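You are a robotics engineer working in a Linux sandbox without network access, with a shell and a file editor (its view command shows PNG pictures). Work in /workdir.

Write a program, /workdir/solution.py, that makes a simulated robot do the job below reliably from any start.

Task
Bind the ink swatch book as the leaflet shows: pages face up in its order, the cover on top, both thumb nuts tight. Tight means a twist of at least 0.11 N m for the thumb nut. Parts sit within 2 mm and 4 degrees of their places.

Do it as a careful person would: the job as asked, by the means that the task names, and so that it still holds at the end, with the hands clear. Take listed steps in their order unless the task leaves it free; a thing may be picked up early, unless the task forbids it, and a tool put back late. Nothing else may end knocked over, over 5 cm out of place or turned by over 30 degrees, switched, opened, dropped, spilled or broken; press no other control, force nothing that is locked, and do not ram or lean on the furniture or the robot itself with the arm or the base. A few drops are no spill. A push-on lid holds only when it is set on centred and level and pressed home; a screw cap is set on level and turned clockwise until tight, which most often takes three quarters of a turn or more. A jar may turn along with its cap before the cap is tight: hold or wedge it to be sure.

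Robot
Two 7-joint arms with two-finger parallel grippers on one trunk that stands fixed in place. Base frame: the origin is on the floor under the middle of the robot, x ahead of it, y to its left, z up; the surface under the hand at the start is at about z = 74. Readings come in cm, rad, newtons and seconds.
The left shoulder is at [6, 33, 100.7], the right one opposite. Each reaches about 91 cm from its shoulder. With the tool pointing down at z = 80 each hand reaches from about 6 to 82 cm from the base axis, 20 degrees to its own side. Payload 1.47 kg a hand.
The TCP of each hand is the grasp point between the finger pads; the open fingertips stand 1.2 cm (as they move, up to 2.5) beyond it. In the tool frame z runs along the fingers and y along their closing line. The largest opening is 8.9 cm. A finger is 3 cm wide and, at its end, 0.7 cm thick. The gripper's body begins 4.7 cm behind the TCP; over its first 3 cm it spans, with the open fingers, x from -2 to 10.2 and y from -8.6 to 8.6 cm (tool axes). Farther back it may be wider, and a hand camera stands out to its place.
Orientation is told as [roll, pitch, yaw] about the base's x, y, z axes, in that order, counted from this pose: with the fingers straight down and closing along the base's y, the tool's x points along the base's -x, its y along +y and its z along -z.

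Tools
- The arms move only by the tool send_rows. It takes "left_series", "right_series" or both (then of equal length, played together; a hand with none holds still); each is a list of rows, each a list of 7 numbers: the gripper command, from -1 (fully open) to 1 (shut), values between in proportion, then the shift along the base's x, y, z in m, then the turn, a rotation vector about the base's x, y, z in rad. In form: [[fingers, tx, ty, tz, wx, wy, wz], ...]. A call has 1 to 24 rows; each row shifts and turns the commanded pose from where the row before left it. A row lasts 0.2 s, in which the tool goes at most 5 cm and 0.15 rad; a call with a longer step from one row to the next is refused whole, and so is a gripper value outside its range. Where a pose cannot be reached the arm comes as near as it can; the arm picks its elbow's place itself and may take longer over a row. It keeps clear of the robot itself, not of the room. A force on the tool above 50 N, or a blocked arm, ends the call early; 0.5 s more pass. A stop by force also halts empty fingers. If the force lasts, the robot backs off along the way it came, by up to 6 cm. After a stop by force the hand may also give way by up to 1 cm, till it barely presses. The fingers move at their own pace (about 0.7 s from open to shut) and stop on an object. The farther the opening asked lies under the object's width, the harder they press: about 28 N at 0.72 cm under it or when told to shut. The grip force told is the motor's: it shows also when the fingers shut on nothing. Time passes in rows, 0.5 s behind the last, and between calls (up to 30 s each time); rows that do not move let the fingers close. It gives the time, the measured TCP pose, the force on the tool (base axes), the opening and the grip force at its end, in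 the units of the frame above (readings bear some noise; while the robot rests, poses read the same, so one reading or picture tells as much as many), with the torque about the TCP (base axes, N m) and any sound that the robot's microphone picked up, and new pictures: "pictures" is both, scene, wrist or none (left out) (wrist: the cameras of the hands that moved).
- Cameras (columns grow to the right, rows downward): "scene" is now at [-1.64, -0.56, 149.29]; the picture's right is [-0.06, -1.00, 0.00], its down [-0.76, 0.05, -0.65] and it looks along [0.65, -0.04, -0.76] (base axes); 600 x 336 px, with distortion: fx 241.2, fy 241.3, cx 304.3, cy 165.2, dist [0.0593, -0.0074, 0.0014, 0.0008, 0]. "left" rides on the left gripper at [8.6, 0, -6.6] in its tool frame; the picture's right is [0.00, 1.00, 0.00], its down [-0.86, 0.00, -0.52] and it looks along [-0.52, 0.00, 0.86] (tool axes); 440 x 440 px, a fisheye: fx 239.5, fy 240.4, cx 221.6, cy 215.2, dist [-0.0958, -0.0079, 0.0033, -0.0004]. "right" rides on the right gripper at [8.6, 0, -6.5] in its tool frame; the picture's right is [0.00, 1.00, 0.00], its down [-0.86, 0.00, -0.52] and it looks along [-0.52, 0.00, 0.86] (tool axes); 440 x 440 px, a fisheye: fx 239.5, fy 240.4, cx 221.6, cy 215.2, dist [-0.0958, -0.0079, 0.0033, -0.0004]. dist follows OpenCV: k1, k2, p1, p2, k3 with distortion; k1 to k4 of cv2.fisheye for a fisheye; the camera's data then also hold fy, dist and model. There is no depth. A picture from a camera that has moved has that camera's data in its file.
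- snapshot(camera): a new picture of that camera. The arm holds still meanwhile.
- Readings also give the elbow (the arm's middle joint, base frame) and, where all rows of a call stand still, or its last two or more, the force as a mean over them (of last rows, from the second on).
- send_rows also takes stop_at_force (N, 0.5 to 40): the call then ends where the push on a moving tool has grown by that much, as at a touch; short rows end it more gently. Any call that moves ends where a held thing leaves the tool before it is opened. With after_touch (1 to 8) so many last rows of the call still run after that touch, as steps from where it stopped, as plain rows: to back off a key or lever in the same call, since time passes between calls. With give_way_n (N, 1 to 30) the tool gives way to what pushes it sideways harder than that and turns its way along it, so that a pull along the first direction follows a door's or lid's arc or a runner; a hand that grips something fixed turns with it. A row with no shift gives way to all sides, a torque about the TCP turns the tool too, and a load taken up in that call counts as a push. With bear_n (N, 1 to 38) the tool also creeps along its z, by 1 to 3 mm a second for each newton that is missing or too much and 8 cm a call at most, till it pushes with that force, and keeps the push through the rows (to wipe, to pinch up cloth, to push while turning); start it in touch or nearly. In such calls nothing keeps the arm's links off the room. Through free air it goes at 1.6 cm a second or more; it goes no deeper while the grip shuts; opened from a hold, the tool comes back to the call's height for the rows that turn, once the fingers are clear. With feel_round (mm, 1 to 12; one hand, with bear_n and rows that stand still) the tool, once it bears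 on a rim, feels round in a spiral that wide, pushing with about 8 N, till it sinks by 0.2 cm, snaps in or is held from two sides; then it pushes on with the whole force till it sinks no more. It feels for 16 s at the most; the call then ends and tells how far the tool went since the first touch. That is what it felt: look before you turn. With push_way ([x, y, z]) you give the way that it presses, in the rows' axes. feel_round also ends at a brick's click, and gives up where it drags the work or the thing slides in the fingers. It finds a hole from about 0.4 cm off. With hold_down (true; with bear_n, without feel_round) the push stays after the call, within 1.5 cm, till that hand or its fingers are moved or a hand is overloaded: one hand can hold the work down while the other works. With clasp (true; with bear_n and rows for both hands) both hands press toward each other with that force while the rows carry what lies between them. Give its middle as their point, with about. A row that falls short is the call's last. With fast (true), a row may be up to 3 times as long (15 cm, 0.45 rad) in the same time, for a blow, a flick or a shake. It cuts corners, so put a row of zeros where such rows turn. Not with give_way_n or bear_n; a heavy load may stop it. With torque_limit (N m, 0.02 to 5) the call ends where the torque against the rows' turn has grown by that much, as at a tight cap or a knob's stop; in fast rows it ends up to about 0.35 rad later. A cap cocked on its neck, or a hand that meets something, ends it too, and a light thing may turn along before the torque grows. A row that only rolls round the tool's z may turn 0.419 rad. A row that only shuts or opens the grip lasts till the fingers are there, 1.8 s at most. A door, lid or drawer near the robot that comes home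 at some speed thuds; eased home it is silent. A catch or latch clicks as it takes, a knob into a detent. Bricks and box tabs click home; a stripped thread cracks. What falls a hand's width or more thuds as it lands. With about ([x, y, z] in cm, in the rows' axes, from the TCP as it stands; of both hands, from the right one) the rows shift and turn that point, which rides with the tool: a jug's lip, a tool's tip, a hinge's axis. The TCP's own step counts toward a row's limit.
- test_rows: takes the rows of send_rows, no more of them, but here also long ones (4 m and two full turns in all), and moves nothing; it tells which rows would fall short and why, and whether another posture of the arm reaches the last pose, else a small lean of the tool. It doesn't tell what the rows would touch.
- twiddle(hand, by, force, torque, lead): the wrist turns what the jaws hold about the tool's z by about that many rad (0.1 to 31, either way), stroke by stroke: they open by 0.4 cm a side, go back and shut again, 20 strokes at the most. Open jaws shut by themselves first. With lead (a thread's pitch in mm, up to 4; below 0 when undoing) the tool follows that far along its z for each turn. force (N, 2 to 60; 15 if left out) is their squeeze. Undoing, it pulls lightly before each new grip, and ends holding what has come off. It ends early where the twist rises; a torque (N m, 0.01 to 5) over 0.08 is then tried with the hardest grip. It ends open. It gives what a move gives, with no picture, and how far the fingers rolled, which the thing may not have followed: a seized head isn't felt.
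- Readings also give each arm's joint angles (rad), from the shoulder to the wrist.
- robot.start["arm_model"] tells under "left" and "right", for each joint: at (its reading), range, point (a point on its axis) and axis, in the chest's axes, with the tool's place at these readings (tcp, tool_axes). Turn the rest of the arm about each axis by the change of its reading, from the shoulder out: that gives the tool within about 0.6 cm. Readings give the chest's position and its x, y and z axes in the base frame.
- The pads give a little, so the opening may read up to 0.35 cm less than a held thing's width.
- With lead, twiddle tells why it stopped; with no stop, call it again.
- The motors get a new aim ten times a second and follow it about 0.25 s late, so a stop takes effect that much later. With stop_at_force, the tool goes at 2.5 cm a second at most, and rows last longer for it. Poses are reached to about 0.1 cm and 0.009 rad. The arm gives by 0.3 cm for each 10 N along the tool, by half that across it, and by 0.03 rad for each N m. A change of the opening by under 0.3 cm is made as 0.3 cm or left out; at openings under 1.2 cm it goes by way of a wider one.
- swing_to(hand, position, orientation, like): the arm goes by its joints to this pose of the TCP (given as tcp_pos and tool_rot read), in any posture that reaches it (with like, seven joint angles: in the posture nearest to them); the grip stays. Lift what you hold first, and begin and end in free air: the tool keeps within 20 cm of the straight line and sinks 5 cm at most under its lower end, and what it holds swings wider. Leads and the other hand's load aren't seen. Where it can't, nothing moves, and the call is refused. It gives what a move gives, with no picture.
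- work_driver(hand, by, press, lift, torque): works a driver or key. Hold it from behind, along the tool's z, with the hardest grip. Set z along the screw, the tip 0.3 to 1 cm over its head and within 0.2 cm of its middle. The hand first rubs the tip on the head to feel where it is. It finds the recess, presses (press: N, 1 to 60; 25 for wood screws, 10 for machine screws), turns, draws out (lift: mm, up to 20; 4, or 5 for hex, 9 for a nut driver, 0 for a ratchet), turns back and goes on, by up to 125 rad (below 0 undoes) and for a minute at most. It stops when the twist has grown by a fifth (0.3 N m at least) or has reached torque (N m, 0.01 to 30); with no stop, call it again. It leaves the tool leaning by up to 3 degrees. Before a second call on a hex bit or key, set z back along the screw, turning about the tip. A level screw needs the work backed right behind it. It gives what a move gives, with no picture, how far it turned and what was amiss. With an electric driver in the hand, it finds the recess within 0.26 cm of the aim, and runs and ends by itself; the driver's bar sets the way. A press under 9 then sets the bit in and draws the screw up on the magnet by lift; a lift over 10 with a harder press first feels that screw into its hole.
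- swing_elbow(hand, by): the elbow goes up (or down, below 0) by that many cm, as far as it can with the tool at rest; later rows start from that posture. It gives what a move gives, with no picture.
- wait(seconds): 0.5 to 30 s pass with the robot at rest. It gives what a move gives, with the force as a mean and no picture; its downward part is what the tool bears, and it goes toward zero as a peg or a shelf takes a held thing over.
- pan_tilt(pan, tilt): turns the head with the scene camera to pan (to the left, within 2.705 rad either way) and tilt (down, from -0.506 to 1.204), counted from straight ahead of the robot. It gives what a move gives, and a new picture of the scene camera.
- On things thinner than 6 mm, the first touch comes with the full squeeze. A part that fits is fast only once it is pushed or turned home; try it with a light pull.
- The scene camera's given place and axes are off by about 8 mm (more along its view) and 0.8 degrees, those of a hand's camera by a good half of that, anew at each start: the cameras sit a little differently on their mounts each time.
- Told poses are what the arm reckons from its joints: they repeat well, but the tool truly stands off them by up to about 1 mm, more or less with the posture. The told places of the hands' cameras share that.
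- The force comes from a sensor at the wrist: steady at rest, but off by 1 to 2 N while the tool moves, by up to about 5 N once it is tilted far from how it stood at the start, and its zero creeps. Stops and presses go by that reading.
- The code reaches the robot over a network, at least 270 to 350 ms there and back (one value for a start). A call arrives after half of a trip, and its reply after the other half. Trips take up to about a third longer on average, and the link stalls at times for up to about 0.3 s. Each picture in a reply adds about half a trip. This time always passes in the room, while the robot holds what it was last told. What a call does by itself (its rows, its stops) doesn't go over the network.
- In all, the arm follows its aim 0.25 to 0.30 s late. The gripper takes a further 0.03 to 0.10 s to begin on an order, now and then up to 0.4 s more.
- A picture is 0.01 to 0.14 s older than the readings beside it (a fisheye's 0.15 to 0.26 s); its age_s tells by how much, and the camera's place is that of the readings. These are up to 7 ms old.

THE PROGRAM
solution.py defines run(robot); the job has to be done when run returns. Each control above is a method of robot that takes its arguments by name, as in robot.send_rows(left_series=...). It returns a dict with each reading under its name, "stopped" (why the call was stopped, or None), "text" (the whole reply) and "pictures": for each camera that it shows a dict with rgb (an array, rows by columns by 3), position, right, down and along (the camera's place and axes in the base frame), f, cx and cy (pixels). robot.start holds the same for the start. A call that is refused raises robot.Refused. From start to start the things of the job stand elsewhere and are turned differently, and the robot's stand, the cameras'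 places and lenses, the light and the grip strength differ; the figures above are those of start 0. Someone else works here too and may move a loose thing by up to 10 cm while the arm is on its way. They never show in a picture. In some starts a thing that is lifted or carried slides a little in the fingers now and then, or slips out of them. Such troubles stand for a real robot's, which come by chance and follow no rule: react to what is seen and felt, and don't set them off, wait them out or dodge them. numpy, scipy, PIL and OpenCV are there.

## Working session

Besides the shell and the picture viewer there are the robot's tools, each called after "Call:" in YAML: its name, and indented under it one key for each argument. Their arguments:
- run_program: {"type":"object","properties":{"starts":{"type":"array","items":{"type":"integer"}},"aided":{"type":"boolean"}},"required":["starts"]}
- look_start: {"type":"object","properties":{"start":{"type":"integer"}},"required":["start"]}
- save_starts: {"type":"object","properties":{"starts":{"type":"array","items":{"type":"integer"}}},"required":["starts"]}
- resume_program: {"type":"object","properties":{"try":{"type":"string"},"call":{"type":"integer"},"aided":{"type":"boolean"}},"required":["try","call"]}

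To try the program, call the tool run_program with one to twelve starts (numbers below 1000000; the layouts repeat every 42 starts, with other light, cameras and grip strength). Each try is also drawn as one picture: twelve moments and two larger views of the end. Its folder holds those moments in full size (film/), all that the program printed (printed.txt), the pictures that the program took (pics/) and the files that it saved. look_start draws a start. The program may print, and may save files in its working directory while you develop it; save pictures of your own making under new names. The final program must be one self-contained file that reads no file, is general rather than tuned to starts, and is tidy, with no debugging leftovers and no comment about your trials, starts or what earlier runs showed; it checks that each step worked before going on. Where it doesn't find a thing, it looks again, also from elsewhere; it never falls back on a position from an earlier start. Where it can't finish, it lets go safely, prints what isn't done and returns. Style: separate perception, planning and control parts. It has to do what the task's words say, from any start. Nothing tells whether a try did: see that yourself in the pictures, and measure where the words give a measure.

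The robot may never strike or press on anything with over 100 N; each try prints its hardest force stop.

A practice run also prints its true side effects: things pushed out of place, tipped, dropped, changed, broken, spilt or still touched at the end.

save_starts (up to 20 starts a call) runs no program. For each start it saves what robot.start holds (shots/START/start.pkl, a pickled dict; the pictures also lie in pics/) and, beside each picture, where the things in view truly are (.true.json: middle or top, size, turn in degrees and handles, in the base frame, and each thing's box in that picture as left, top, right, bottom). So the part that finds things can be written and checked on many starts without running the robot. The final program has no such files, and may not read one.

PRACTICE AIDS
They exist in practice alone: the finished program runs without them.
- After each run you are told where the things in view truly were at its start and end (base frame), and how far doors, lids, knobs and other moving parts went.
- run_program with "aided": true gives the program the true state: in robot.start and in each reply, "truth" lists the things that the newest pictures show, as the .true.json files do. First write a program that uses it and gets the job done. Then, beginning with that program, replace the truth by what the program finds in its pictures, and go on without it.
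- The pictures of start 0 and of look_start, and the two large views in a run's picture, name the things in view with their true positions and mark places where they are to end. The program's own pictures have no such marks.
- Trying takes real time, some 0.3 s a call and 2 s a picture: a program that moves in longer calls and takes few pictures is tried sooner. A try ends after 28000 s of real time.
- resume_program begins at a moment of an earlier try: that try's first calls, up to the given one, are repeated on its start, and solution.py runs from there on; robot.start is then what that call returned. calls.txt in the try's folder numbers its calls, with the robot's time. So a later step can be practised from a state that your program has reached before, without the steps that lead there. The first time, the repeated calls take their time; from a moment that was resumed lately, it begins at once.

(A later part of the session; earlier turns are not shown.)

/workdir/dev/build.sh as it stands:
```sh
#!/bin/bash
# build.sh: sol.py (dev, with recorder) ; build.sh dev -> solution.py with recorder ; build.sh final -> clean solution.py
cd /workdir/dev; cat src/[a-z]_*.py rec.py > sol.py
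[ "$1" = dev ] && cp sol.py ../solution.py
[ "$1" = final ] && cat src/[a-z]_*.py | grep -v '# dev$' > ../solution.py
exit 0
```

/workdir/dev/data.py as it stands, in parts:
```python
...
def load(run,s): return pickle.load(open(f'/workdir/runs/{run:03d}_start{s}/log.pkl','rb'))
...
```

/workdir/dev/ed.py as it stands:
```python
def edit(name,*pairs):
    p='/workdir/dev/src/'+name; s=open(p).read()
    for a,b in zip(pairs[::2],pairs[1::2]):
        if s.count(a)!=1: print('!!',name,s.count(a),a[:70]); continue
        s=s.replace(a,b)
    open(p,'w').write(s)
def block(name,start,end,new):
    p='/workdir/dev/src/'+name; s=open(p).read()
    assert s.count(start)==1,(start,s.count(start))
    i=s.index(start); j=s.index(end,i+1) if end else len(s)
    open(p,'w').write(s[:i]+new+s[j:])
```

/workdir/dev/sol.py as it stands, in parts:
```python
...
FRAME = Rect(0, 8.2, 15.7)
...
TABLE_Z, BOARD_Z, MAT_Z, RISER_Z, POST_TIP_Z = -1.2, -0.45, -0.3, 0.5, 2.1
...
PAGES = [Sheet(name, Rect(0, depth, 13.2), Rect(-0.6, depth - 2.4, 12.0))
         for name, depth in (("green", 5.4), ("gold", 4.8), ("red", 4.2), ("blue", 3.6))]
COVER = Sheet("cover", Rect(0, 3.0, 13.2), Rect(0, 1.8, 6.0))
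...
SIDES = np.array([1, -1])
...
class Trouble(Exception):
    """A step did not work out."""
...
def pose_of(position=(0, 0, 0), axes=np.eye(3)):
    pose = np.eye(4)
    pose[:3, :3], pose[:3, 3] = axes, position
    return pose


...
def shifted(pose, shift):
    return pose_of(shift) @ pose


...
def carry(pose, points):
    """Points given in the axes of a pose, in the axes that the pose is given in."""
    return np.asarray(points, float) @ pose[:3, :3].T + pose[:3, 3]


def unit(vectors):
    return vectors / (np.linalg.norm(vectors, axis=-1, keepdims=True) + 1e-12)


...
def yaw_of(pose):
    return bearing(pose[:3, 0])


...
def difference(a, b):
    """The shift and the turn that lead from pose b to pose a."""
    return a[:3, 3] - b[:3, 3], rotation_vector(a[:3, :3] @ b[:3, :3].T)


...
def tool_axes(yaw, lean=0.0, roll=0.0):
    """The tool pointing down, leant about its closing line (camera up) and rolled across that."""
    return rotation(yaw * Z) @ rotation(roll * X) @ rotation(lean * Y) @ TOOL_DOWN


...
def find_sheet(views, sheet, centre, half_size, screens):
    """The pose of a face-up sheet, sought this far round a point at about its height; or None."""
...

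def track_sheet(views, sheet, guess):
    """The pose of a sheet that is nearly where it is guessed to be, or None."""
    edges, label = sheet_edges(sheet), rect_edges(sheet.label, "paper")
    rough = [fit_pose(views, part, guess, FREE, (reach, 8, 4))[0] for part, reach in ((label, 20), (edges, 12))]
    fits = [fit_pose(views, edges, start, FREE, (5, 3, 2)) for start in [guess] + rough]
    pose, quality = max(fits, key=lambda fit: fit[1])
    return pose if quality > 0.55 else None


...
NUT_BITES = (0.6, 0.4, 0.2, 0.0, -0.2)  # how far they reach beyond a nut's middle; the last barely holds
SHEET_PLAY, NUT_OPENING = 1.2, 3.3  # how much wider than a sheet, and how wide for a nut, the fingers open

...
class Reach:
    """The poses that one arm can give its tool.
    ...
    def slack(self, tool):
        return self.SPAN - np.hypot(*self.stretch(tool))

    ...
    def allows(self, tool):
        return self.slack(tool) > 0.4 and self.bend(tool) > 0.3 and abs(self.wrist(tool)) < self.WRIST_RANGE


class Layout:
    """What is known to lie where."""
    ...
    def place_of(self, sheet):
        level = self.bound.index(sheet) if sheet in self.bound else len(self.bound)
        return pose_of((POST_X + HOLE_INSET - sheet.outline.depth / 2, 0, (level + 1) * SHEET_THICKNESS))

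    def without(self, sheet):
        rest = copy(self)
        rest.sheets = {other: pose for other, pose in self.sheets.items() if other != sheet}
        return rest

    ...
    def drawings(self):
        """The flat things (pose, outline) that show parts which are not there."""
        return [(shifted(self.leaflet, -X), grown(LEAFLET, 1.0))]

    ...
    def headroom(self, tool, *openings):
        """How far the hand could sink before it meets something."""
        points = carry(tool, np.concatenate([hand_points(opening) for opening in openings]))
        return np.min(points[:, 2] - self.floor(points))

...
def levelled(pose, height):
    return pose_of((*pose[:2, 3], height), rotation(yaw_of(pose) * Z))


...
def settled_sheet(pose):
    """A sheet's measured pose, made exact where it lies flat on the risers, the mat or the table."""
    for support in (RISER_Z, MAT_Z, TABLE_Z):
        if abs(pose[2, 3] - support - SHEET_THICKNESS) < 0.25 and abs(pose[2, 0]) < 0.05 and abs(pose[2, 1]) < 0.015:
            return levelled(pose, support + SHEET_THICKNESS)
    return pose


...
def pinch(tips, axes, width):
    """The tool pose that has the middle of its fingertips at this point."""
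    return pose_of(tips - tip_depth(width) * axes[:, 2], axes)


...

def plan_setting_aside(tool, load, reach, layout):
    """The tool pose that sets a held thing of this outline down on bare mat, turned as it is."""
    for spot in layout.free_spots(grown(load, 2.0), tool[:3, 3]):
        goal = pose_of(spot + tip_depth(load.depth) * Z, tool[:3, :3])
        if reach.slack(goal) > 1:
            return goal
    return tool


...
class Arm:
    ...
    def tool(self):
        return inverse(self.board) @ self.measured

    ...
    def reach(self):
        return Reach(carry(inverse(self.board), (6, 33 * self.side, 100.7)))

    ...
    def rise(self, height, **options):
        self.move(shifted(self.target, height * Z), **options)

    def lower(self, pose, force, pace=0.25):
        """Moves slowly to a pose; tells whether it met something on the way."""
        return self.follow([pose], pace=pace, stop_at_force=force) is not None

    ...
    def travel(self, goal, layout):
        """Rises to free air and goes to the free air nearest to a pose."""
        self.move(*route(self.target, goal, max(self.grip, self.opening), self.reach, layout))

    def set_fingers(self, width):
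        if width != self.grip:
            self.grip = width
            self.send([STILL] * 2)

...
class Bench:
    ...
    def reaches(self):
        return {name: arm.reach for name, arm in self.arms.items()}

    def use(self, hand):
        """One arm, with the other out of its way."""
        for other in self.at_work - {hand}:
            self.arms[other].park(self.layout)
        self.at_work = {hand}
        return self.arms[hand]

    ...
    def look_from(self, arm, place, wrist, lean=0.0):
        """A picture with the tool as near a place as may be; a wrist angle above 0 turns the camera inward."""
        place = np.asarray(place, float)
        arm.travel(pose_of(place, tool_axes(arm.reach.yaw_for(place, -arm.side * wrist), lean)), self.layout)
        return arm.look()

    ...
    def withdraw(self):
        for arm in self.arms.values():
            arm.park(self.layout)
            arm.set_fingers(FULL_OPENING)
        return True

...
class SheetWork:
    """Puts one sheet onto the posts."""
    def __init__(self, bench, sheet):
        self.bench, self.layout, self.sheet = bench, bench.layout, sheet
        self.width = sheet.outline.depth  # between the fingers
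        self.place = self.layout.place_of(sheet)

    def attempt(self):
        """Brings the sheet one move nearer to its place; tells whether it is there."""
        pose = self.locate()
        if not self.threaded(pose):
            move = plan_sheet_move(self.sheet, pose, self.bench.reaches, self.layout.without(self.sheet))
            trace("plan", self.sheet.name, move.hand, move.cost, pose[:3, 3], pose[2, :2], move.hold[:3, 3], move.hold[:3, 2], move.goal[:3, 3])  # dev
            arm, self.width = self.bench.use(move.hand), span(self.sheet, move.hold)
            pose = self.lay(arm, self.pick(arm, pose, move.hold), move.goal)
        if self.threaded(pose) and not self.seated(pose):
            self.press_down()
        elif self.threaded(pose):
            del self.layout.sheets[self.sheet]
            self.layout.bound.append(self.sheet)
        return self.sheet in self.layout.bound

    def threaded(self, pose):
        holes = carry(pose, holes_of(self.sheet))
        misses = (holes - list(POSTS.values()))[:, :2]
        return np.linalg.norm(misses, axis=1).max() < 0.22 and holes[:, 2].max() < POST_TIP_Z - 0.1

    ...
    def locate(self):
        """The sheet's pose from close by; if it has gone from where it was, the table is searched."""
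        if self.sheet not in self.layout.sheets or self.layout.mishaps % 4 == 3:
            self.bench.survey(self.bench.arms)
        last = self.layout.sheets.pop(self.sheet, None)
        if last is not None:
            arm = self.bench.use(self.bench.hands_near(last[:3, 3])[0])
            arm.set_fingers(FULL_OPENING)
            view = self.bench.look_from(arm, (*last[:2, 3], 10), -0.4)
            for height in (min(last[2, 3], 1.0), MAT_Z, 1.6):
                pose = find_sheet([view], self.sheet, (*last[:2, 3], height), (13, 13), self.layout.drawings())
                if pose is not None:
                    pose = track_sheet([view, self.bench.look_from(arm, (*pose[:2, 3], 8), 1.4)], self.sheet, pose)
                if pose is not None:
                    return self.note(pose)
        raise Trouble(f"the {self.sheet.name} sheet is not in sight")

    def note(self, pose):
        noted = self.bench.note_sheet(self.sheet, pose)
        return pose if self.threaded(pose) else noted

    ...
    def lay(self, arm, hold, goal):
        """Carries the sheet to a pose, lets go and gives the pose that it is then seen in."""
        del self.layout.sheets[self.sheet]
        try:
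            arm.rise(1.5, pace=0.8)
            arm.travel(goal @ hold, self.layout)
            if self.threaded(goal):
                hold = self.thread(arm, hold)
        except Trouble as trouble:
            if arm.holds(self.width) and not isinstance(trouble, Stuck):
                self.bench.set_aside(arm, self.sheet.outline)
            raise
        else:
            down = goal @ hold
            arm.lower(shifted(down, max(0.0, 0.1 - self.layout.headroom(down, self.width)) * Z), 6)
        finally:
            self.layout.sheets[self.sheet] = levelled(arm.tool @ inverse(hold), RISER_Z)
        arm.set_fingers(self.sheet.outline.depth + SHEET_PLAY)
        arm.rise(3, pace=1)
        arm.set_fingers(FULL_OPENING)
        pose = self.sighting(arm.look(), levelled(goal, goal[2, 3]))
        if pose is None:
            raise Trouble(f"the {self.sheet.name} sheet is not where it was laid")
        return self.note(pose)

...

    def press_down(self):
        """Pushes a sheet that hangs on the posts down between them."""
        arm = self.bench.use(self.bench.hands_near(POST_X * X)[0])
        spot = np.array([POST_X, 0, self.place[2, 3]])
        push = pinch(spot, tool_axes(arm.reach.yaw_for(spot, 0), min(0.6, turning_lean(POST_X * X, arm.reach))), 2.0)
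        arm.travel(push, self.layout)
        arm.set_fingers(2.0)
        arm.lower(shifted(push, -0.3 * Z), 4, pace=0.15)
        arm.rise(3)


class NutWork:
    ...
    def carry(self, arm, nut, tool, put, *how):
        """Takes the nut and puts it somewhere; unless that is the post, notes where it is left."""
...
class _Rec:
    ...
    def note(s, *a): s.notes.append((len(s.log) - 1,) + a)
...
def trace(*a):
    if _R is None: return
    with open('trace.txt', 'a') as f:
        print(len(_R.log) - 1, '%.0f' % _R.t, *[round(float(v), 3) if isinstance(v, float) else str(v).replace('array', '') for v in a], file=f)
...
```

```bash
cd /workdir/dev; cp -r src old/src7; python3 - <<'E'
from ed import *
block('f_job.py','''            view = self.bench.look_from(arm, (*last[:2, 3], 10), -0.4)
''','''        raise Trouble(f"the {self.sheet.name} sheet is not in sight")''','''            for wrist in (-0.4, -1.8, 2.5):  # a leaning sheet shows edge-on from one side
                view = self.bench.look_from(arm, (*last[:2, 3], 10), wrist)
                pose = refind_sheet(view, self.sheet, last, self.layout.drawings())
                if pose is not None:
                    pose = track_sheet([view, self.bench.look_from(arm, (*pose[:2, 3], 8), 1.4)], self.sheet, pose)
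                if pose is not None:
                    return self.note(pose)
''')
edit('b_see.py','''def track_sheet(views, sheet, guess):''','''def refind_sheet(view, sheet, last, screens):
    """The pose of a sheet that may have been moved or dropped since it was last seen, or None."""
    for height in (min(last[2, 3], 1.0), MAT_Z, 1.6):
        pose = find_sheet([view], sheet, (*last[:2, 3], height), (13, 13), screens)
        if pose is not None:
            return pose
    return track_sheet([view], sheet, last)


def track_sheet(views, sheet, guess):''')
edit('f_job.py','''        self.place = self.layout.place_of(sheet)
''','''        self.place = self.layout.place_of(sheet)
        self.balked = False  # whether the last try to take it has failed
''','''        if not self.threaded(pose):
            move = plan''','''        if self.balked and abs(pose[2, 0]) > STEEP and not self.threaded(pose):
            self.shove(pose)
        elif not self.threaded(pose):
            self.balked = True
            move = plan''','''            arm.rise(1.5, pace=0.8)
            arm.travel(goal @ hold''','''            arm.rise(1.5, pace=0.8)
            self.balked = False
            arm.travel(goal @ hold''','''    def press_down(self):''','''    def shove(self, pose):
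        """Pushes a sheet that leans on the posts along its length, so that it comes to lie flatter."""
        self.balked = False
        hand, start, shift = plan_shove(self.sheet, pose, self.bench.reaches, self.layout.without(self.sheet))
        trace("shove", hand, pose[:3, 3], pose[2, :2], start[:3, 3], shift)  # dev
        arm = self.bench.use(hand)
        arm.travel(start, self.layout)
        arm.set_fingers(SHOVE_OPENING)
        if arm.lower(start, 4):
            raise Trouble("the fingers met something on the way down")
        arm.lower(shifted(start, shift), 3, pace=0.4)
        self.layout.sheets[self.sheet] = shifted(pose, difference(arm.tool, start)[0])
        arm.move(shifted(arm.target, -0.7 * unit(shift)))
        arm.rise(5, pace=1)

    def press_down(self):''')
edit('d_plan.py','''def plan_setting_aside(''','''def plan_shove(sheet, pose, reaches, layout):
    """The hand, its first pose and the shift with which it pushes a leaning sheet half off the frame."""
    low = pose[2, 3] - abs(pose[2, 0]) * sheet.outline.depth / 2
    pushes = sorted(product(SIDES, np.arange(-2, 2.1, 0.25), (0, 0.15, 0.3), (0.2, 0.6, 1.0), (0, np.pi)),
                    key=lambda push: abs(push[1]) + push[2] + push[3] - 0.3 * push[0] * pose[:2, 1] @ pose[:2, 3])
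    for way, across, lean, height, turn in pushes:
        flat = levelled(pose, low + height)
        tips = carry(flat, (across, -way * (sheet.outline.length / 2 + 2.5), 0))
        start, ahead = pinch(tips, tool_axes(yaw_of(flat) + turn, lean), SHOVE_OPENING), way * flat[:3, 1]
        shift = max(3.0, FRAME.length / 2 + 1 - ahead @ flat[:3, 3]) * ahead
        path = [shifted(start, share * shift) for share in np.linspace(0, 1, 16)]
        hands = [hand for hand, reach in reaches.items() if reach.allows(path[0]) and reach.allows(path[-1])]
        if hands and all(layout.headroom(tool, SHOVE_OPENING) > 0.15 for tool in path):
            return max(hands, key=lambda hand: reaches[hand].slack(start)), start, shift
    raise Trouble(f"neither hand can push the {sheet.name} sheet off the posts")


def plan_setting_aside(''','''SHEET_PLAY, NUT_OPENING =''','''STEEP, SHOVE_OPENING = 0.35, 1.3  # a sheet with such a slope across its width may need a push first
SHEET_PLAY, NUT_OPENING =''')
E
./build.sh; cat > dropexp2.py <<'E'

# ---- experiment: let every sheet go once over the posts, to practise the recovery
_rng = None; _dropped = set()
_thread = SheetWork.thread
def thread(self, arm, hold):
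    global _rng
    if _rng is None: _rng = np.random.default_rng(int(abs(arm.robot.start['left_tcp_pos'][0]) * 100))
    if self.sheet.name in _dropped: return _thread(self, arm, hold)
    _dropped.add(self.sheet.name)
    arm.move(shifted(arm.target, [_rng.normal()*.4, _rng.normal()*1.5, 0]))
    g = arm.grip; arm.set_fingers(g + 1.5); arm.set_fingers(g)
    trace('DROP', arm.tool[:3, 3])
    raise Trouble('dropped')
SheetWork.thread = thread
def checkpoint(bench):
    trace('CHECKPOINT'); bench.withdraw(); raise SystemExit
CAP = 1100
E
cat > tshove.py <<'E'
from sol import *
import pickle,time,sys
ALL=PAGES+[COVER]; HOME=dict(green=(3.65,-18),gold=(-11.55,-18),red=(4.25,18),blue=(-3.47,-18),cover=(-3.15,18))
LAY=[(61.5,.5),(61.5,-9.5),(61.5,10.5),(66.5,-9.5),(66.5,-4.5),(66.5,.5),(66.5,10.5),(71.5,-9.5)]
for n,(k,f,P) in list(enumerate(pickle.load(open('drops.pkl','rb'))))[::3]:
    bx,by=LAY[n%len(LAY)]
    F=np.array([bx+1.95,by,75.2]); R={h:Reach(np.array([6,33*s,100.7])-F) for h,s in (('left',1),('right',-1))}
    L=Layout(); L.bound=ALL[:k]; sh=ALL[k]
    for s in ALL: L.risers[s]=pose_of((*HOME[s.name],.5))
    for s in ALL[k+1:]: L.sheets[s]=settled_sheet(P[s.name])
    p=settled_sheet(P[sh.name]); t=time.time()
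    if abs(p[2,0])<STEEP: continue
    try: h,s,d=plan_shove(sh,p,R,L); m=(h,s[:3,3],s[:3,2],d)
    except Trouble: m='NONE'
    print(bx,by,sh.name,p[:3,3],p[2,:2],*m,'%.1fs'%(time.time()-t))
E
python3 tshove.py; cat sol.py dropexp2.py > ../solution.py
```

```text
66.5 -4.5 green [ 0.108 -2.64   1.544] [ 0.498 -0.   ] left [-0.874  6.599  2.865] [ 0.149 -0.014 -0.989] [-0.604 -6.204 -0.   ] 0.1s
71.5 -9.5 green [0.122 0.523 1.612] [ 0.525 -0.   ] right [-0.628 -8.577  2.889] [ 0.  0. -1.] [0.    8.327 0.   ] 0.1s
61.5 10.5 green [ 0.912 -4.531  2.02 ] [ 0.686 -0.   ] left [-0.596  4.443  2.861] [ 0.  0. -1.] [ 0.701 -4.172 -0.   ] 0.0s
61.5 -9.5 green [ 0.601 -0.564  1.863] [0.567 0.022] right [-0.819 -9.608  3.026] [ 0.  0. -1.] [0.435 9.376 0.   ] 0.3s
66.5 -9.5 green [ 0.601 -1.932  1.818] [0.606 0.   ] right [-0.649  7.168  2.877] [ 0.  0. -1.] [ 0.    -6.918 -0.   ] 0.1s
66.5 -4.5 gold [-0.213 -1.449  1.562] [ 0.471 -0.   ] left [-1.033  7.635  3.099] [ 0.149  0.003 -0.989] [ 0.161 -7.404 -0.   ] 0.0s
66.5 10.5 gold [-0.708 -2.189  1.367] [0.432 0.001] left [-0.693  6.911  3.024] [ 0.  0. -1.] [-0.011 -6.66  -0.   ] 0.0s
66.5 -4.5 gold [-0.244 -1.356  1.535] [0.459 0.   ] left [-0.866  7.744  3.1  ] [ 0.149 -0.    -0.989] [-0.    -7.494 -0.   ] 0.0s
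66.5 -9.5 gold [ 0.024 -0.339  1.67 ] [0.461 0.021] right [-0.933 -9.402  3.258] [ 0.  0. -1.] [0.462 9.176 0.   ] 0.1s
61.5 0.5 red [ 0.295 -0.041  1.755] [0.501 0.007] left [-0.601 -9.127  3.398] [ 0.  0. -1.] [0.143 8.885 0.   ] 0.1s
66.5 -9.5 red [0.964 3.695 1.961] [0.63 0.  ] right [ 3.768 -5.052  3.333] [ 0.  0. -1.] [-0.929  5.297  0.   ] 0.1s
61.5 10.5 red [0.229 0.052 1.748] [ 0.48  -0.012] left [-0.783  9.127  3.434] [ 0.  0. -1.] [ 0.256 -8.892 -0.   ] 0.1s
61.5 0.5 red [0.503 0.988 1.82 ] [ 0.547 -0.003] left [-0.427 -8.12   3.365] [ 0.  0. -1.] [-0.061  7.866  0.   ] 0.1s
66.5 10.5 red [ 0.346 -0.235  1.759] [0.519 0.002] left [-0.607  8.87   3.364] [ 0.  0. -1.] [-0.044 -8.617 -0.   ] 0.2s
61.5 -9.5 red [0.744 0.805 1.923] [ 0.61 -0.  ] right [-0.506 -8.295  3.336] [ 0.  0. -1.] [-0.     8.045  0.   ] 0.3s
61.5 10.5 red [2.577 7.248 1.493] [-0.611 -0.05 ] left [ 2.797 -1.849  3.304] [ 0.  0. -1.] [-0.073  2.999  0.   ] 0.0s
61.5 -9.5 red [ 0.67  -0.894  1.901] [ 0.575 -0.007] left [-0.717  8.186  3.388] [ 0.  0. -1.] [ 0.119 -7.945 -0.   ] 0.2s
61.5 10.5 red [2.275 4.383 1.8  ] [-0.79 -0.  ] left [ 3.618 -4.703  3.234] [ 0.  0. -1.] [-0.046  4.49   0.   ] 0.1s
61.5 0.5 blue [0.688 0.067 1.914] [ 0.576 -0.   ] left [-0.562 -9.033  3.572] [ 0.  0. -1.] [-0.     8.783  0.   ] 0.3s
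66.5 -4.5 blue [0.567 0.602 1.871] [ 0.539 -0.003] right [-0.625 -8.506  3.594] [ 0.  0. -1.] [-0.053  8.251  0.   ] 0.2s
61.5 0.5 blue [ 0.704 -0.979  1.921] [0.58 0.  ] right [-0.545  8.121  3.571] [ 0.  0. -1.] [-0.    -7.871 -0.   ] 0.2s
66.5 -4.5 blue [ 0.527 -0.497  1.886] [ 0.504 -0.014] left [-1.136  8.554  3.645] [ 0.149  0.005 -0.989] [ 0.267 -8.332 -0.   ] 0.1s
61.5 -9.5 blue [-0.073 -3.396  1.615] [0.462 0.019] right [-0.783  5.745  3.449] [ 0.149 -0.007 -0.989] [-0.247 -5.448 -0.   ] 0.0s
61.5 0.5 blue [-0.296 -5.505  1.504] [0.461 0.01 ] right [-0.55   3.605  3.369] [ 0.  0. -1.] [-0.09  -3.338 -0.   ] 0.0s
66.5 -9.5 blue [ 0.141 -3.068  1.727] [ 0.462 -0.033] right [-0.96   5.972  3.562] [ 0.149  0.012 -0.989] [ 0.463 -5.761 -0.   ] 0.0s
66.5 10.5 blue [ 0.834 -1.295  2.071] [0.491 0.054] left [ -0.673 -10.277   4.653] [ 0.148 -0.019 -0.989] [1.254 9.951 0.   ] 0.3s
61.5 -9.5 cover [0.001 3.45  1.631] [ 0.47  -0.011] right [-0.637 -5.682  3.62 ] [ 0.  0. -1.] [-0.214  5.398  0.   ] 0.0s
66.5 0.5 cover [0.708 1.045 1.972] [ 0.527 -0.012] right [ 0.582 -8.061  4.648] [ 0.149  0.004 -0.989] [-0.212  7.821  0.   ] 0.1s
71.5 -9.5 cover [-0.024  4.615  1.615] [0.477 0.003] right [-0.685 -4.464  3.594] [ 0.  0. -1.] [0.192 4.236 0.   ] 0.0s
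61.5 10.5 cover [0.158 1.286 1.759] [0.368 0.099] left [-1.764 -7.608  3.901] [ 0.  0. -1.] [1.597 7.389 0.   ] 0.0s
66.5 0.5 cover [0.874 3.351 2.023] [0.614 0.   ] right [ 0.101 -5.746  4.484] [ 0.296 -0.001 -0.955] [0.022 5.496 0.   ] 0.0s
61.5 0.5 cover [-0.929  5.913  1.096] [ 0.356 -0.01 ] left [-0.674 -3.183  3.656] [ 0.  0. -1.] [-0.084  2.999  0.   ] 0.0s
66.5 -9.5 cover [0.352 2.818 1.792] [ 0.445 -0.   ] right [ 0.321 -6.312  4.507] [ 0.295  0.023 -0.955] [-0.47  6.05  0.  ] 0.0s
66.5 -4.5 cover [0.971 1.37  2.075] [ 0.654 -0.   ] right [ 0.234 -7.73   4.476] [ 0.296  0.    -0.955] [-0.    7.48  0.  ] 0.1s
66.5 -4.5 cover [0.106 3.863 1.669] [ 0.486 -0.018] right [-0.481 -5.273  3.635] [ 0.  0. -1.] [-0.226  4.991  0.   ] 0.0s
```

Call:
run_program:
  starts: [378,379,380,381,382,384,385,388,399,415,419,410]
  aided: true

```text
start 378: the program ran to its end; ended at 1103 s after 525 calls; force stops 0; side effects: none; picture: runs/039_start378/film.png
truly, at the start (base frame, cm): green swatch page middle [67.1, -22.5, 75.8], turned -90.0 degrees; gold swatch page middle [51.9, -22.5, 75.8], turned -90.0 degrees; red swatch page middle [67.7, 13.5, 75.8], turned -90.0 degrees; blue swatch page middle [60.0, -22.5, 75.8], turned -90.0 degrees; swatch book cover middle [60.3, 13.5, 75.8], turned -90.0 degrees; thumb nut middle [51.5, 2.6, 75.4], turned -101.0 degrees; thumb nut middle [50.4, -11.3, 75.4], turned 143.0 degrees; binding board middle [61.5, -4.5, 74.8], turned -90.0 degrees; binding plate middle [63.5, -4.5, 76.1], turned -90.0 degrees
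truly, at the end (base frame, cm): green swatch page middle [63.7, -4.5, 75.3], turned -90.0 degrees; gold swatch page middle [64.0, -4.5, 75.6], turned -91.0 degrees; red swatch page middle [64.3, -4.6, 75.8], turned -90.0 degrees; blue swatch page middle [64.6, -4.5, 76.0], turned -90.0 degrees; swatch book cover middle [57.6, -6.1, 75.0], turned -89.0 degrees; thumb nut middle [51.5, 2.6, 75.4], turned -101.0 degrees; thumb nut middle [50.4, -11.3, 75.4], turned 143.0 degrees; binding plate middle [63.5, -4.5, 76.1], turned -90.0 degrees; binding board middle [61.5, -4.5, 74.8], turned -90.0 degrees; swatch book leaflet middle [87.5, 0.2, 87.3], turned -89.0 degrees
EXC

start 379: the program ran to its end; ended at 1099 s after 530 calls; force stops 0; side effects: none; picture: runs/039_start379/film.png
truly, at the start (base frame, cm): green swatch page middle [72.1, -12.5, 75.8], turned -90.0 degrees; gold swatch page middle [56.9, -12.5, 75.8], turned -90.0 degrees; red swatch page middle [72.7, 23.5, 75.8], turned -90.0 degrees; blue swatch page middle [65.0, -12.5, 75.8], turned -90.0 degrees; swatch book cover middle [65.3, 23.5, 75.8], turned -90.0 degrees; thumb nut middle [54.0, 21.9, 75.4], turned -45.0 degrees; thumb nut middle [55.0, 7.7, 75.4], turned 77.0 degrees
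truly, at the end (base frame, cm): green swatch page middle [68.7, 5.4, 75.3], turned -90.0 degrees; gold swatch page middle [69.0, 5.4, 75.6], turned -90.0 degrees; red swatch page middle [69.4, 5.4, 75.8], turned -90.0 degrees; blue swatch page middle [69.7, 5.4, 76.0], turned -90.0 degrees; swatch book cover middle [69.9, 5.4, 76.3], turned -90.0 degrees; thumb nut middle [55.1, 7.7, 75.4], turned 77.0 degrees
EXC

start 380: the program ran to its end; ended at 804 s after 390 calls; force stops 0; side effects: none; picture: runs/039_start380/film.png
truly, at the start (base frame, cm): green swatch page middle [67.1, -17.5, 75.8], turned -90.0 degrees; gold swatch page middle [51.9, -17.5, 75.8], turned -90.0 degrees; red swatch page middle [67.7, 18.5, 75.8], turned -90.0 degrees; blue swatch page middle [60.0, -17.5, 75.8], turned -90.0 degrees; swatch book cover middle [60.3, 18.5, 75.8], turned -90.0 degrees; thumb nut middle [49.6, 19.1, 75.4], turned 166.0 degrees; thumb nut middle [46.6, 8.1, 75.0], turned -92.0 degrees; binding board middle [61.5, 0.5, 74.8], turned -90.0 degrees; binding plate middle [63.4, 0.5, 76.1], turned -90.0 degrees
truly, at the end (base frame, cm): green swatch page middle [63.6, 0.5, 75.3], turned -90.0 degrees; gold swatch page middle [64.0, 0.5, 75.6], turned -90.0 degrees; red swatch page middle [64.3, 0.5, 75.8], turned -90.0 degrees; blue swatch page middle [64.6, 0.6, 76.0], turned -89.0 degrees; swatch book cover middle [64.9, 0.6, 76.3], turned -90.0 degrees; thumb nut middle [49.6, 19.1, 75.4], turned 166.0 degrees; thumb nut middle [46.6, 8.1, 75.0], turned -92.0 degrees
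EXC

start 381: the program ran to its end; ended at 1004 s after 478 calls; force stops 0; side effects: none; picture: runs/039_start381/film.png
truly, at the start (base frame, cm): green swatch page middle [72.1, -22.5, 75.8], turned -90.0 degrees; gold swatch page middle [56.9, -22.5, 75.8], turned -90.0 degrees; red swatch page middle [72.7, 13.5, 75.8], turned -90.0 degrees; blue swatch page middle [65.0, -22.5, 75.8], turned -90.0 degrees; swatch book cover middle [65.3, 13.5, 75.8], turned -90.0 degrees; thumb nut middle [55.2, 7.0, 75.4], turned 89.0 degrees; thumb nut middle [54.5, 12.4, 75.4], turned 159.0 degrees; binding board middle [66.5, -4.5, 74.8], turned -90.0 degrees; binding plate middle [68.5, -4.5, 76.1], turned -90.0 degrees
truly, at the end (base frame, cm): green swatch page middle [68.6, -4.4, 75.3], turned -90.0 degrees; gold swatch page middle [68.9, -4.4, 75.6], turned -90.0 degrees; red swatch page middle [69.2, -4.4, 75.8], turned -90.0 degrees; blue swatch page middle [69.4, -4.5, 76.0], turned -90.0 degrees; swatch book cover middle [69.8, -4.5, 76.3], turned -90.0 degrees; thumb nut middle [55.2, 7.0, 75.4], turned 89.0 degrees; thumb nut middle [54.5, 12.4, 75.4], turned 159.0 degrees
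EXC

start 382: the program ran to its end; ended at 1101 s after 544 calls; force stops 0; side effects: none; picture: runs/039_start382/film.png
truly, at the start (base frame, cm): green swatch page middle [72.1, -17.5, 75.8], turned -90.0 degrees; gold swatch page middle [56.9, -17.5, 75.8], turned -90.0 degrees; red swatch page middle [72.7, 18.5, 75.8], turned -90.0 degrees; blue swatch page middle [65.0, -17.5, 75.8], turned -90.0 degrees; swatch book cover middle [65.3, 18.5, 75.8], turned -90.0 degrees; thumb nut middle [60.7, 6.4, 75.4], turned 39.0 degrees; thumb nut middle [55.4, -1.7, 75.4], turned 87.0 degrees; binding board middle [66.5, 0.5, 74.8], turned -90.0 degrees; binding plate middle [68.4, 0.5, 76.1], turned -90.0 degrees
truly, at the end (base frame, cm): green swatch page middle [68.7, 0.5, 75.3], turned -90.0 degrees; gold swatch page middle [69.0, 0.5, 75.6], turned -90.0 degrees; red swatch page middle [69.2, 0.6, 75.8], turned -90.0 degrees; blue swatch page middle [66.1, -0.4, 75.8], turned -93.0 degrees; swatch book cover middle [65.4, 18.5, 75.8], turned -90.0 degrees; thumb nut middle [60.8, 6.4, 75.4], turned 39.0 degrees; thumb nut middle [55.4, -1.7, 75.4], turned 87.0 degrees; binding board middle [66.6, 0.5, 74.8], turned -90.0 degrees; binding plate middle [68.5, 0.5, 76.1], turned -90.0 degrees
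EXC

start 384: the program ran to its end; ended at 851 s after 425 calls; force stops 0; side effects: none; picture: runs/039_start384/film.png
truly, at the start (base frame, cm): green swatch page middle [67.1, -12.5, 75.8], turned -90.0 degrees; gold swatch page middle [51.9, -12.5, 75.8], turned -90.0 degrees; red swatch page middle [67.7, 23.5, 75.8], turned -90.0 degrees; blue swatch page middle [60.0, -12.5, 75.8], turned -90.0 degrees; swatch book cover middle [60.3, 23.5, 75.8], turned -90.0 degrees; thumb nut middle [54.0, 32.1, 75.4], turned 139.0 degrees; thumb nut middle [48.4, 3.9, 75.4], turned -74.0 degrees; binding board middle [61.5, 5.5, 74.8], turned -90.0 degrees; binding plate middle [63.4, 5.5, 76.1], turned -90.0 degrees
truly, at the end (base frame, cm): green swatch page middle [63.7, 5.5, 75.3], turned -90.0 degrees; gold swatch page middle [64.0, 5.5, 75.6], turned -90.0 degrees; red swatch page middle [64.3, 5.5, 75.8], turned -90.0 degrees; blue swatch page middle [64.5, 5.5, 76.0], turned -90.0 degrees; swatch book cover middle [64.9, 5.4, 76.3], turned -89.0 degrees; thumb nut middle [54.0, 32.1, 75.4], turned 139.0 degrees; thumb nut middle [48.4, 3.9, 75.4], turned -74.0 degrees; binding board middle [61.5, 5.5, 74.8], turned -90.0 degrees; binding plate middle [63.5, 5.5, 76.1], turned -90.0 degrees
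EXC

start 385: the program ran to its end; ended at 924 s after 451 calls; force stops 0; side effects: none; picture: runs/039_start385/film.png
truly, at the start (base frame, cm): green swatch page middle [67.1, -27.5, 75.8], turned -90.0 degrees; gold swatch page middle [51.9, -27.5, 75.8], turned -90.0 degrees; red swatch page middle [67.7, 8.5, 75.8], turned -90.0 degrees; blue swatch page middle [60.0, -27.5, 75.8], turned -90.0 degrees; swatch book cover middle [60.3, 8.5, 75.8], turned -90.0 degrees; thumb nut middle [50.1, 6.8, 75.4], turned -94.0 degrees; thumb nut middle [45.6, -7.8, 74.5], turned 161.0 degrees; binding board middle [61.5, -9.5, 74.8], turned -90.0 degrees; binding plate middle [63.5, -9.5, 76.1], turned -90.0 degrees
truly, at the end (base frame, cm): green swatch page middle [63.6, -9.4, 75.3], turned -90.0 degrees; gold swatch page middle [64.0, -9.5, 75.6], turned -90.0 degrees; red swatch page middle [64.3, -9.5, 75.8], turned -90.0 degrees; blue swatch page middle [64.5, -9.5, 76.0], turned -90.0 degrees; swatch book cover middle [64.8, -9.5, 76.3], turned -90.0 degrees; thumb nut middle [50.1, 6.8, 75.4], turned -94.0 degrees; thumb nut middle [45.6, -7.8, 74.5], turned 161.0 degrees; binding board middle [61.5, -9.5, 74.8], turned -90.0 degrees; binding plate middle [63.5, -9.5, 76.1], turned -90.0 degrees
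EXC

start 388: the program ran to its end; ended at 1101 s after 529 calls; force stops 0; side effects: none; picture: runs/039_start388/film.png
truly, at the start (base frame, cm): green swatch page middle [72.1, -27.5, 75.8], turned -90.0 degrees; gold swatch page middle [56.9, -27.5, 75.8], turned -90.0 degrees; red swatch page middle [72.7, 8.5, 75.8], turned -90.0 degrees; blue swatch page middle [65.0, -27.5, 75.8], turned -90.0 degrees; swatch book cover middle [65.3, 8.5, 75.8], turned -90.0 degrees; thumb nut middle [51.8, -1.6, 74.9], turned 77.0 degrees; thumb nut middle [50.5, 14.8, 74.5], turned 142.0 degrees
truly, at the end (base frame, cm): green swatch page middle [68.7, -9.5, 75.3], turned -90.0 degrees; gold swatch page middle [69.0, -9.5, 75.6], turned -90.0 degrees; red swatch page middle [69.3, -9.4, 75.8], turned -90.0 degrees; blue swatch page middle [68.2, -9.8, 77.7], turned -90.0 degrees; swatch book cover middle [65.0, 11.7, 75.8], turned -88.0 degrees; thumb nut middle [51.8, -1.5, 74.9], turned 79.0 degrees; thumb nut middle [50.5, 14.8, 74.5], turned 142.0 degrees; binding board middle [66.5, -9.5, 74.8], turned -90.0 degrees; binding plate middle [68.5, -9.5, 76.1], turned -90.0 degrees
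EXC

start 399: the program ran to its end; ended at 932 s after 434 calls; force stops 0; side effects: none; picture: runs/039_start399/film.png
truly, at the start (base frame, cm): green swatch page middle [67.1, -7.5, 75.8], turned -90.0 degrees; gold swatch page middle [51.9, -7.5, 75.8], turned -90.0 degrees; red swatch page middle [67.7, 28.5, 75.8], turned -90.0 degrees; blue swatch page middle [60.0, -7.5, 75.8], turned -90.0 degrees; swatch book cover middle [60.3, 28.5, 75.8], turned -90.0 degrees; thumb nut middle [54.6, 30.8, 75.4], turned 124.0 degrees; thumb nut middle [54.0, 11.5, 75.4], turned 85.0 degrees; binding board middle [61.5, 10.5, 74.8], turned -90.0 degrees; binding plate middle [63.5, 10.5, 76.1], turned -90.0 degrees
truly, at the end (base frame, cm): green swatch page middle [63.6, 10.5, 75.3], turned -90.0 degrees; gold swatch page middle [64.0, 10.6, 75.6], turned -90.0 degrees; red swatch page middle [64.3, 10.4, 75.8], turned -90.0 degrees; blue swatch page middle [64.5, 10.6, 76.0], turned -90.0 degrees; swatch book cover middle [64.8, 10.6, 76.3], turned -90.0 degrees; thumb nut middle [54.6, 30.8, 75.4], turned 124.0 degrees; thumb nut middle [54.0, 11.5, 75.4], turned 85.0 degrees; binding board middle [61.5, 10.5, 74.8], turned -90.0 degrees; binding plate middle [63.5, 10.5, 76.1], turned -90.0 degrees
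EXC

start 415: the program ran to its end; ended at 846 s after 409 calls; force stops 0; side effects: none; picture: runs/039_start415/film.png
truly, at the start (base frame, cm): green swatch page middle [72.1, -7.5, 75.8], turned -90.0 degrees; gold swatch page middle [56.9, -7.5, 75.8], turned -90.0 degrees; red swatch page middle [72.7, 28.5, 75.8], turned -90.0 degrees; blue swatch page middle [65.0, -7.5, 75.8], turned -90.0 degrees; swatch book cover middle [65.3, 28.5, 75.8], turned -90.0 degrees; thumb nut middle [66.6, 39.1, 74.5], turned -113.0 degrees; thumb nut middle [51.5, 35.3, 75.0], turned 94.0 degrees; binding board middle [66.5, 10.5, 74.8], turned -90.0 degrees; binding plate middle [68.4, 10.5, 76.1], turned -90.0 degrees
truly, at the end (base frame, cm): green swatch page middle [68.7, 10.5, 75.3], turned -90.0 degrees; gold swatch page middle [69.0, 10.5, 75.6], turned -90.0 degrees; red swatch page middle [69.3, 10.5, 75.8], turned -90.0 degrees; blue swatch page middle [69.6, 10.6, 76.0], turned -90.0 degrees; swatch book cover middle [69.8, 10.5, 76.3], turned -90.0 degrees; thumb nut middle [66.6, 39.1, 74.5], turned -113.0 degrees; thumb nut middle [51.5, 35.3, 75.0], turned 94.0 degrees; binding board middle [66.5, 10.5, 74.8], turned -90.0 degrees; binding plate middle [68.5, 10.5, 76.1], turned -90.0 degrees
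EXC

start 419: the program ran to its end; ended at 1004 s after 498 calls; force stops 0; side effects: none; picture: runs/039_start419/film.png
truly, at the start (base frame, cm): green swatch page middle [77.1, -27.5, 75.8], turned -90.0 degrees; gold swatch page middle [61.9, -27.5, 75.8], turned -90.0 degrees; red swatch page middle [77.7, 8.5, 75.8], turned -90.0 degrees; blue swatch page middle [70.0, -27.5, 75.8], turned -90.0 degrees; swatch book cover middle [70.3, 8.5, 75.8], turned -90.0 degrees; thumb nut middle [67.8, -4.3, 75.4], turned -78.0 degrees; thumb nut middle [59.6, -1.2, 75.4], turned -13.0 degrees; binding board middle [71.5, -9.5, 74.8], turned -90.0 degrees; binding plate middle [73.5, -9.5, 76.1], turned -90.0 degrees
truly, at the end (base frame, cm): green swatch page middle [73.7, -9.4, 75.3], turned -91.0 degrees; gold swatch page middle [74.0, -9.4, 75.6], turned -91.0 degrees; red swatch page middle [74.3, -9.5, 75.8], turned -90.0 degrees; blue swatch page middle [74.5, -9.5, 76.0], turned -90.0 degrees; swatch book cover middle [74.8, -9.4, 76.3], turned -90.0 degrees; thumb nut middle [62.6, 2.9, 75.4], turned -121.0 degrees; thumb nut middle [59.5, -1.2, 75.4], turned -13.0 degrees; binding board middle [71.5, -9.5, 74.8], turned -90.0 degrees; binding plate middle [73.5, -9.5, 76.1], turned -90.0 degrees
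EXC

start 410: the program ran to its end; ended at 973 s after 467 calls; force stops 0; side effects: none; picture: runs/039_start410/film.png
truly, at the start (base frame, cm): green swatch page middle [72.1, -12.5, 75.8], turned -90.0 degrees; gold swatch page middle [56.9, -12.5, 75.8], turned -90.0 degrees; red swatch page middle [72.7, 23.5, 75.8], turned -90.0 degrees; blue swatch page middle [65.0, -12.5, 75.8], turned -90.0 degrees; swatch book cover middle [65.3, 23.5, 75.8], turned -90.0 degrees; thumb nut middle [53.8, 18.6, 75.4], turned -172.0 degrees; thumb nut middle [50.5, 9.5, 74.5], turned 128.0 degrees; binding board middle [66.5, 5.5, 74.8], turned -90.0 degrees; binding plate middle [68.4, 5.5, 76.1], turned -90.0 degrees
truly, at the end (base frame, cm): green swatch page middle [68.6, 5.5, 75.3], turned -90.0 degrees; gold swatch page middle [69.0, 5.5, 75.6], turned -90.0 degrees; red swatch page middle [69.2, 5.5, 75.8], turned -90.0 degrees; blue swatch page middle [69.5, 5.5, 76.0], turned -90.0 degrees; swatch book cover middle [69.9, 5.5, 76.3], turned -90.0 degrees; thumb nut middle [53.8, 18.6, 75.4], turned -172.0 degrees; thumb nut middle [50.5, 9.5, 74.5], turned 128.0 degrees
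EXC
```

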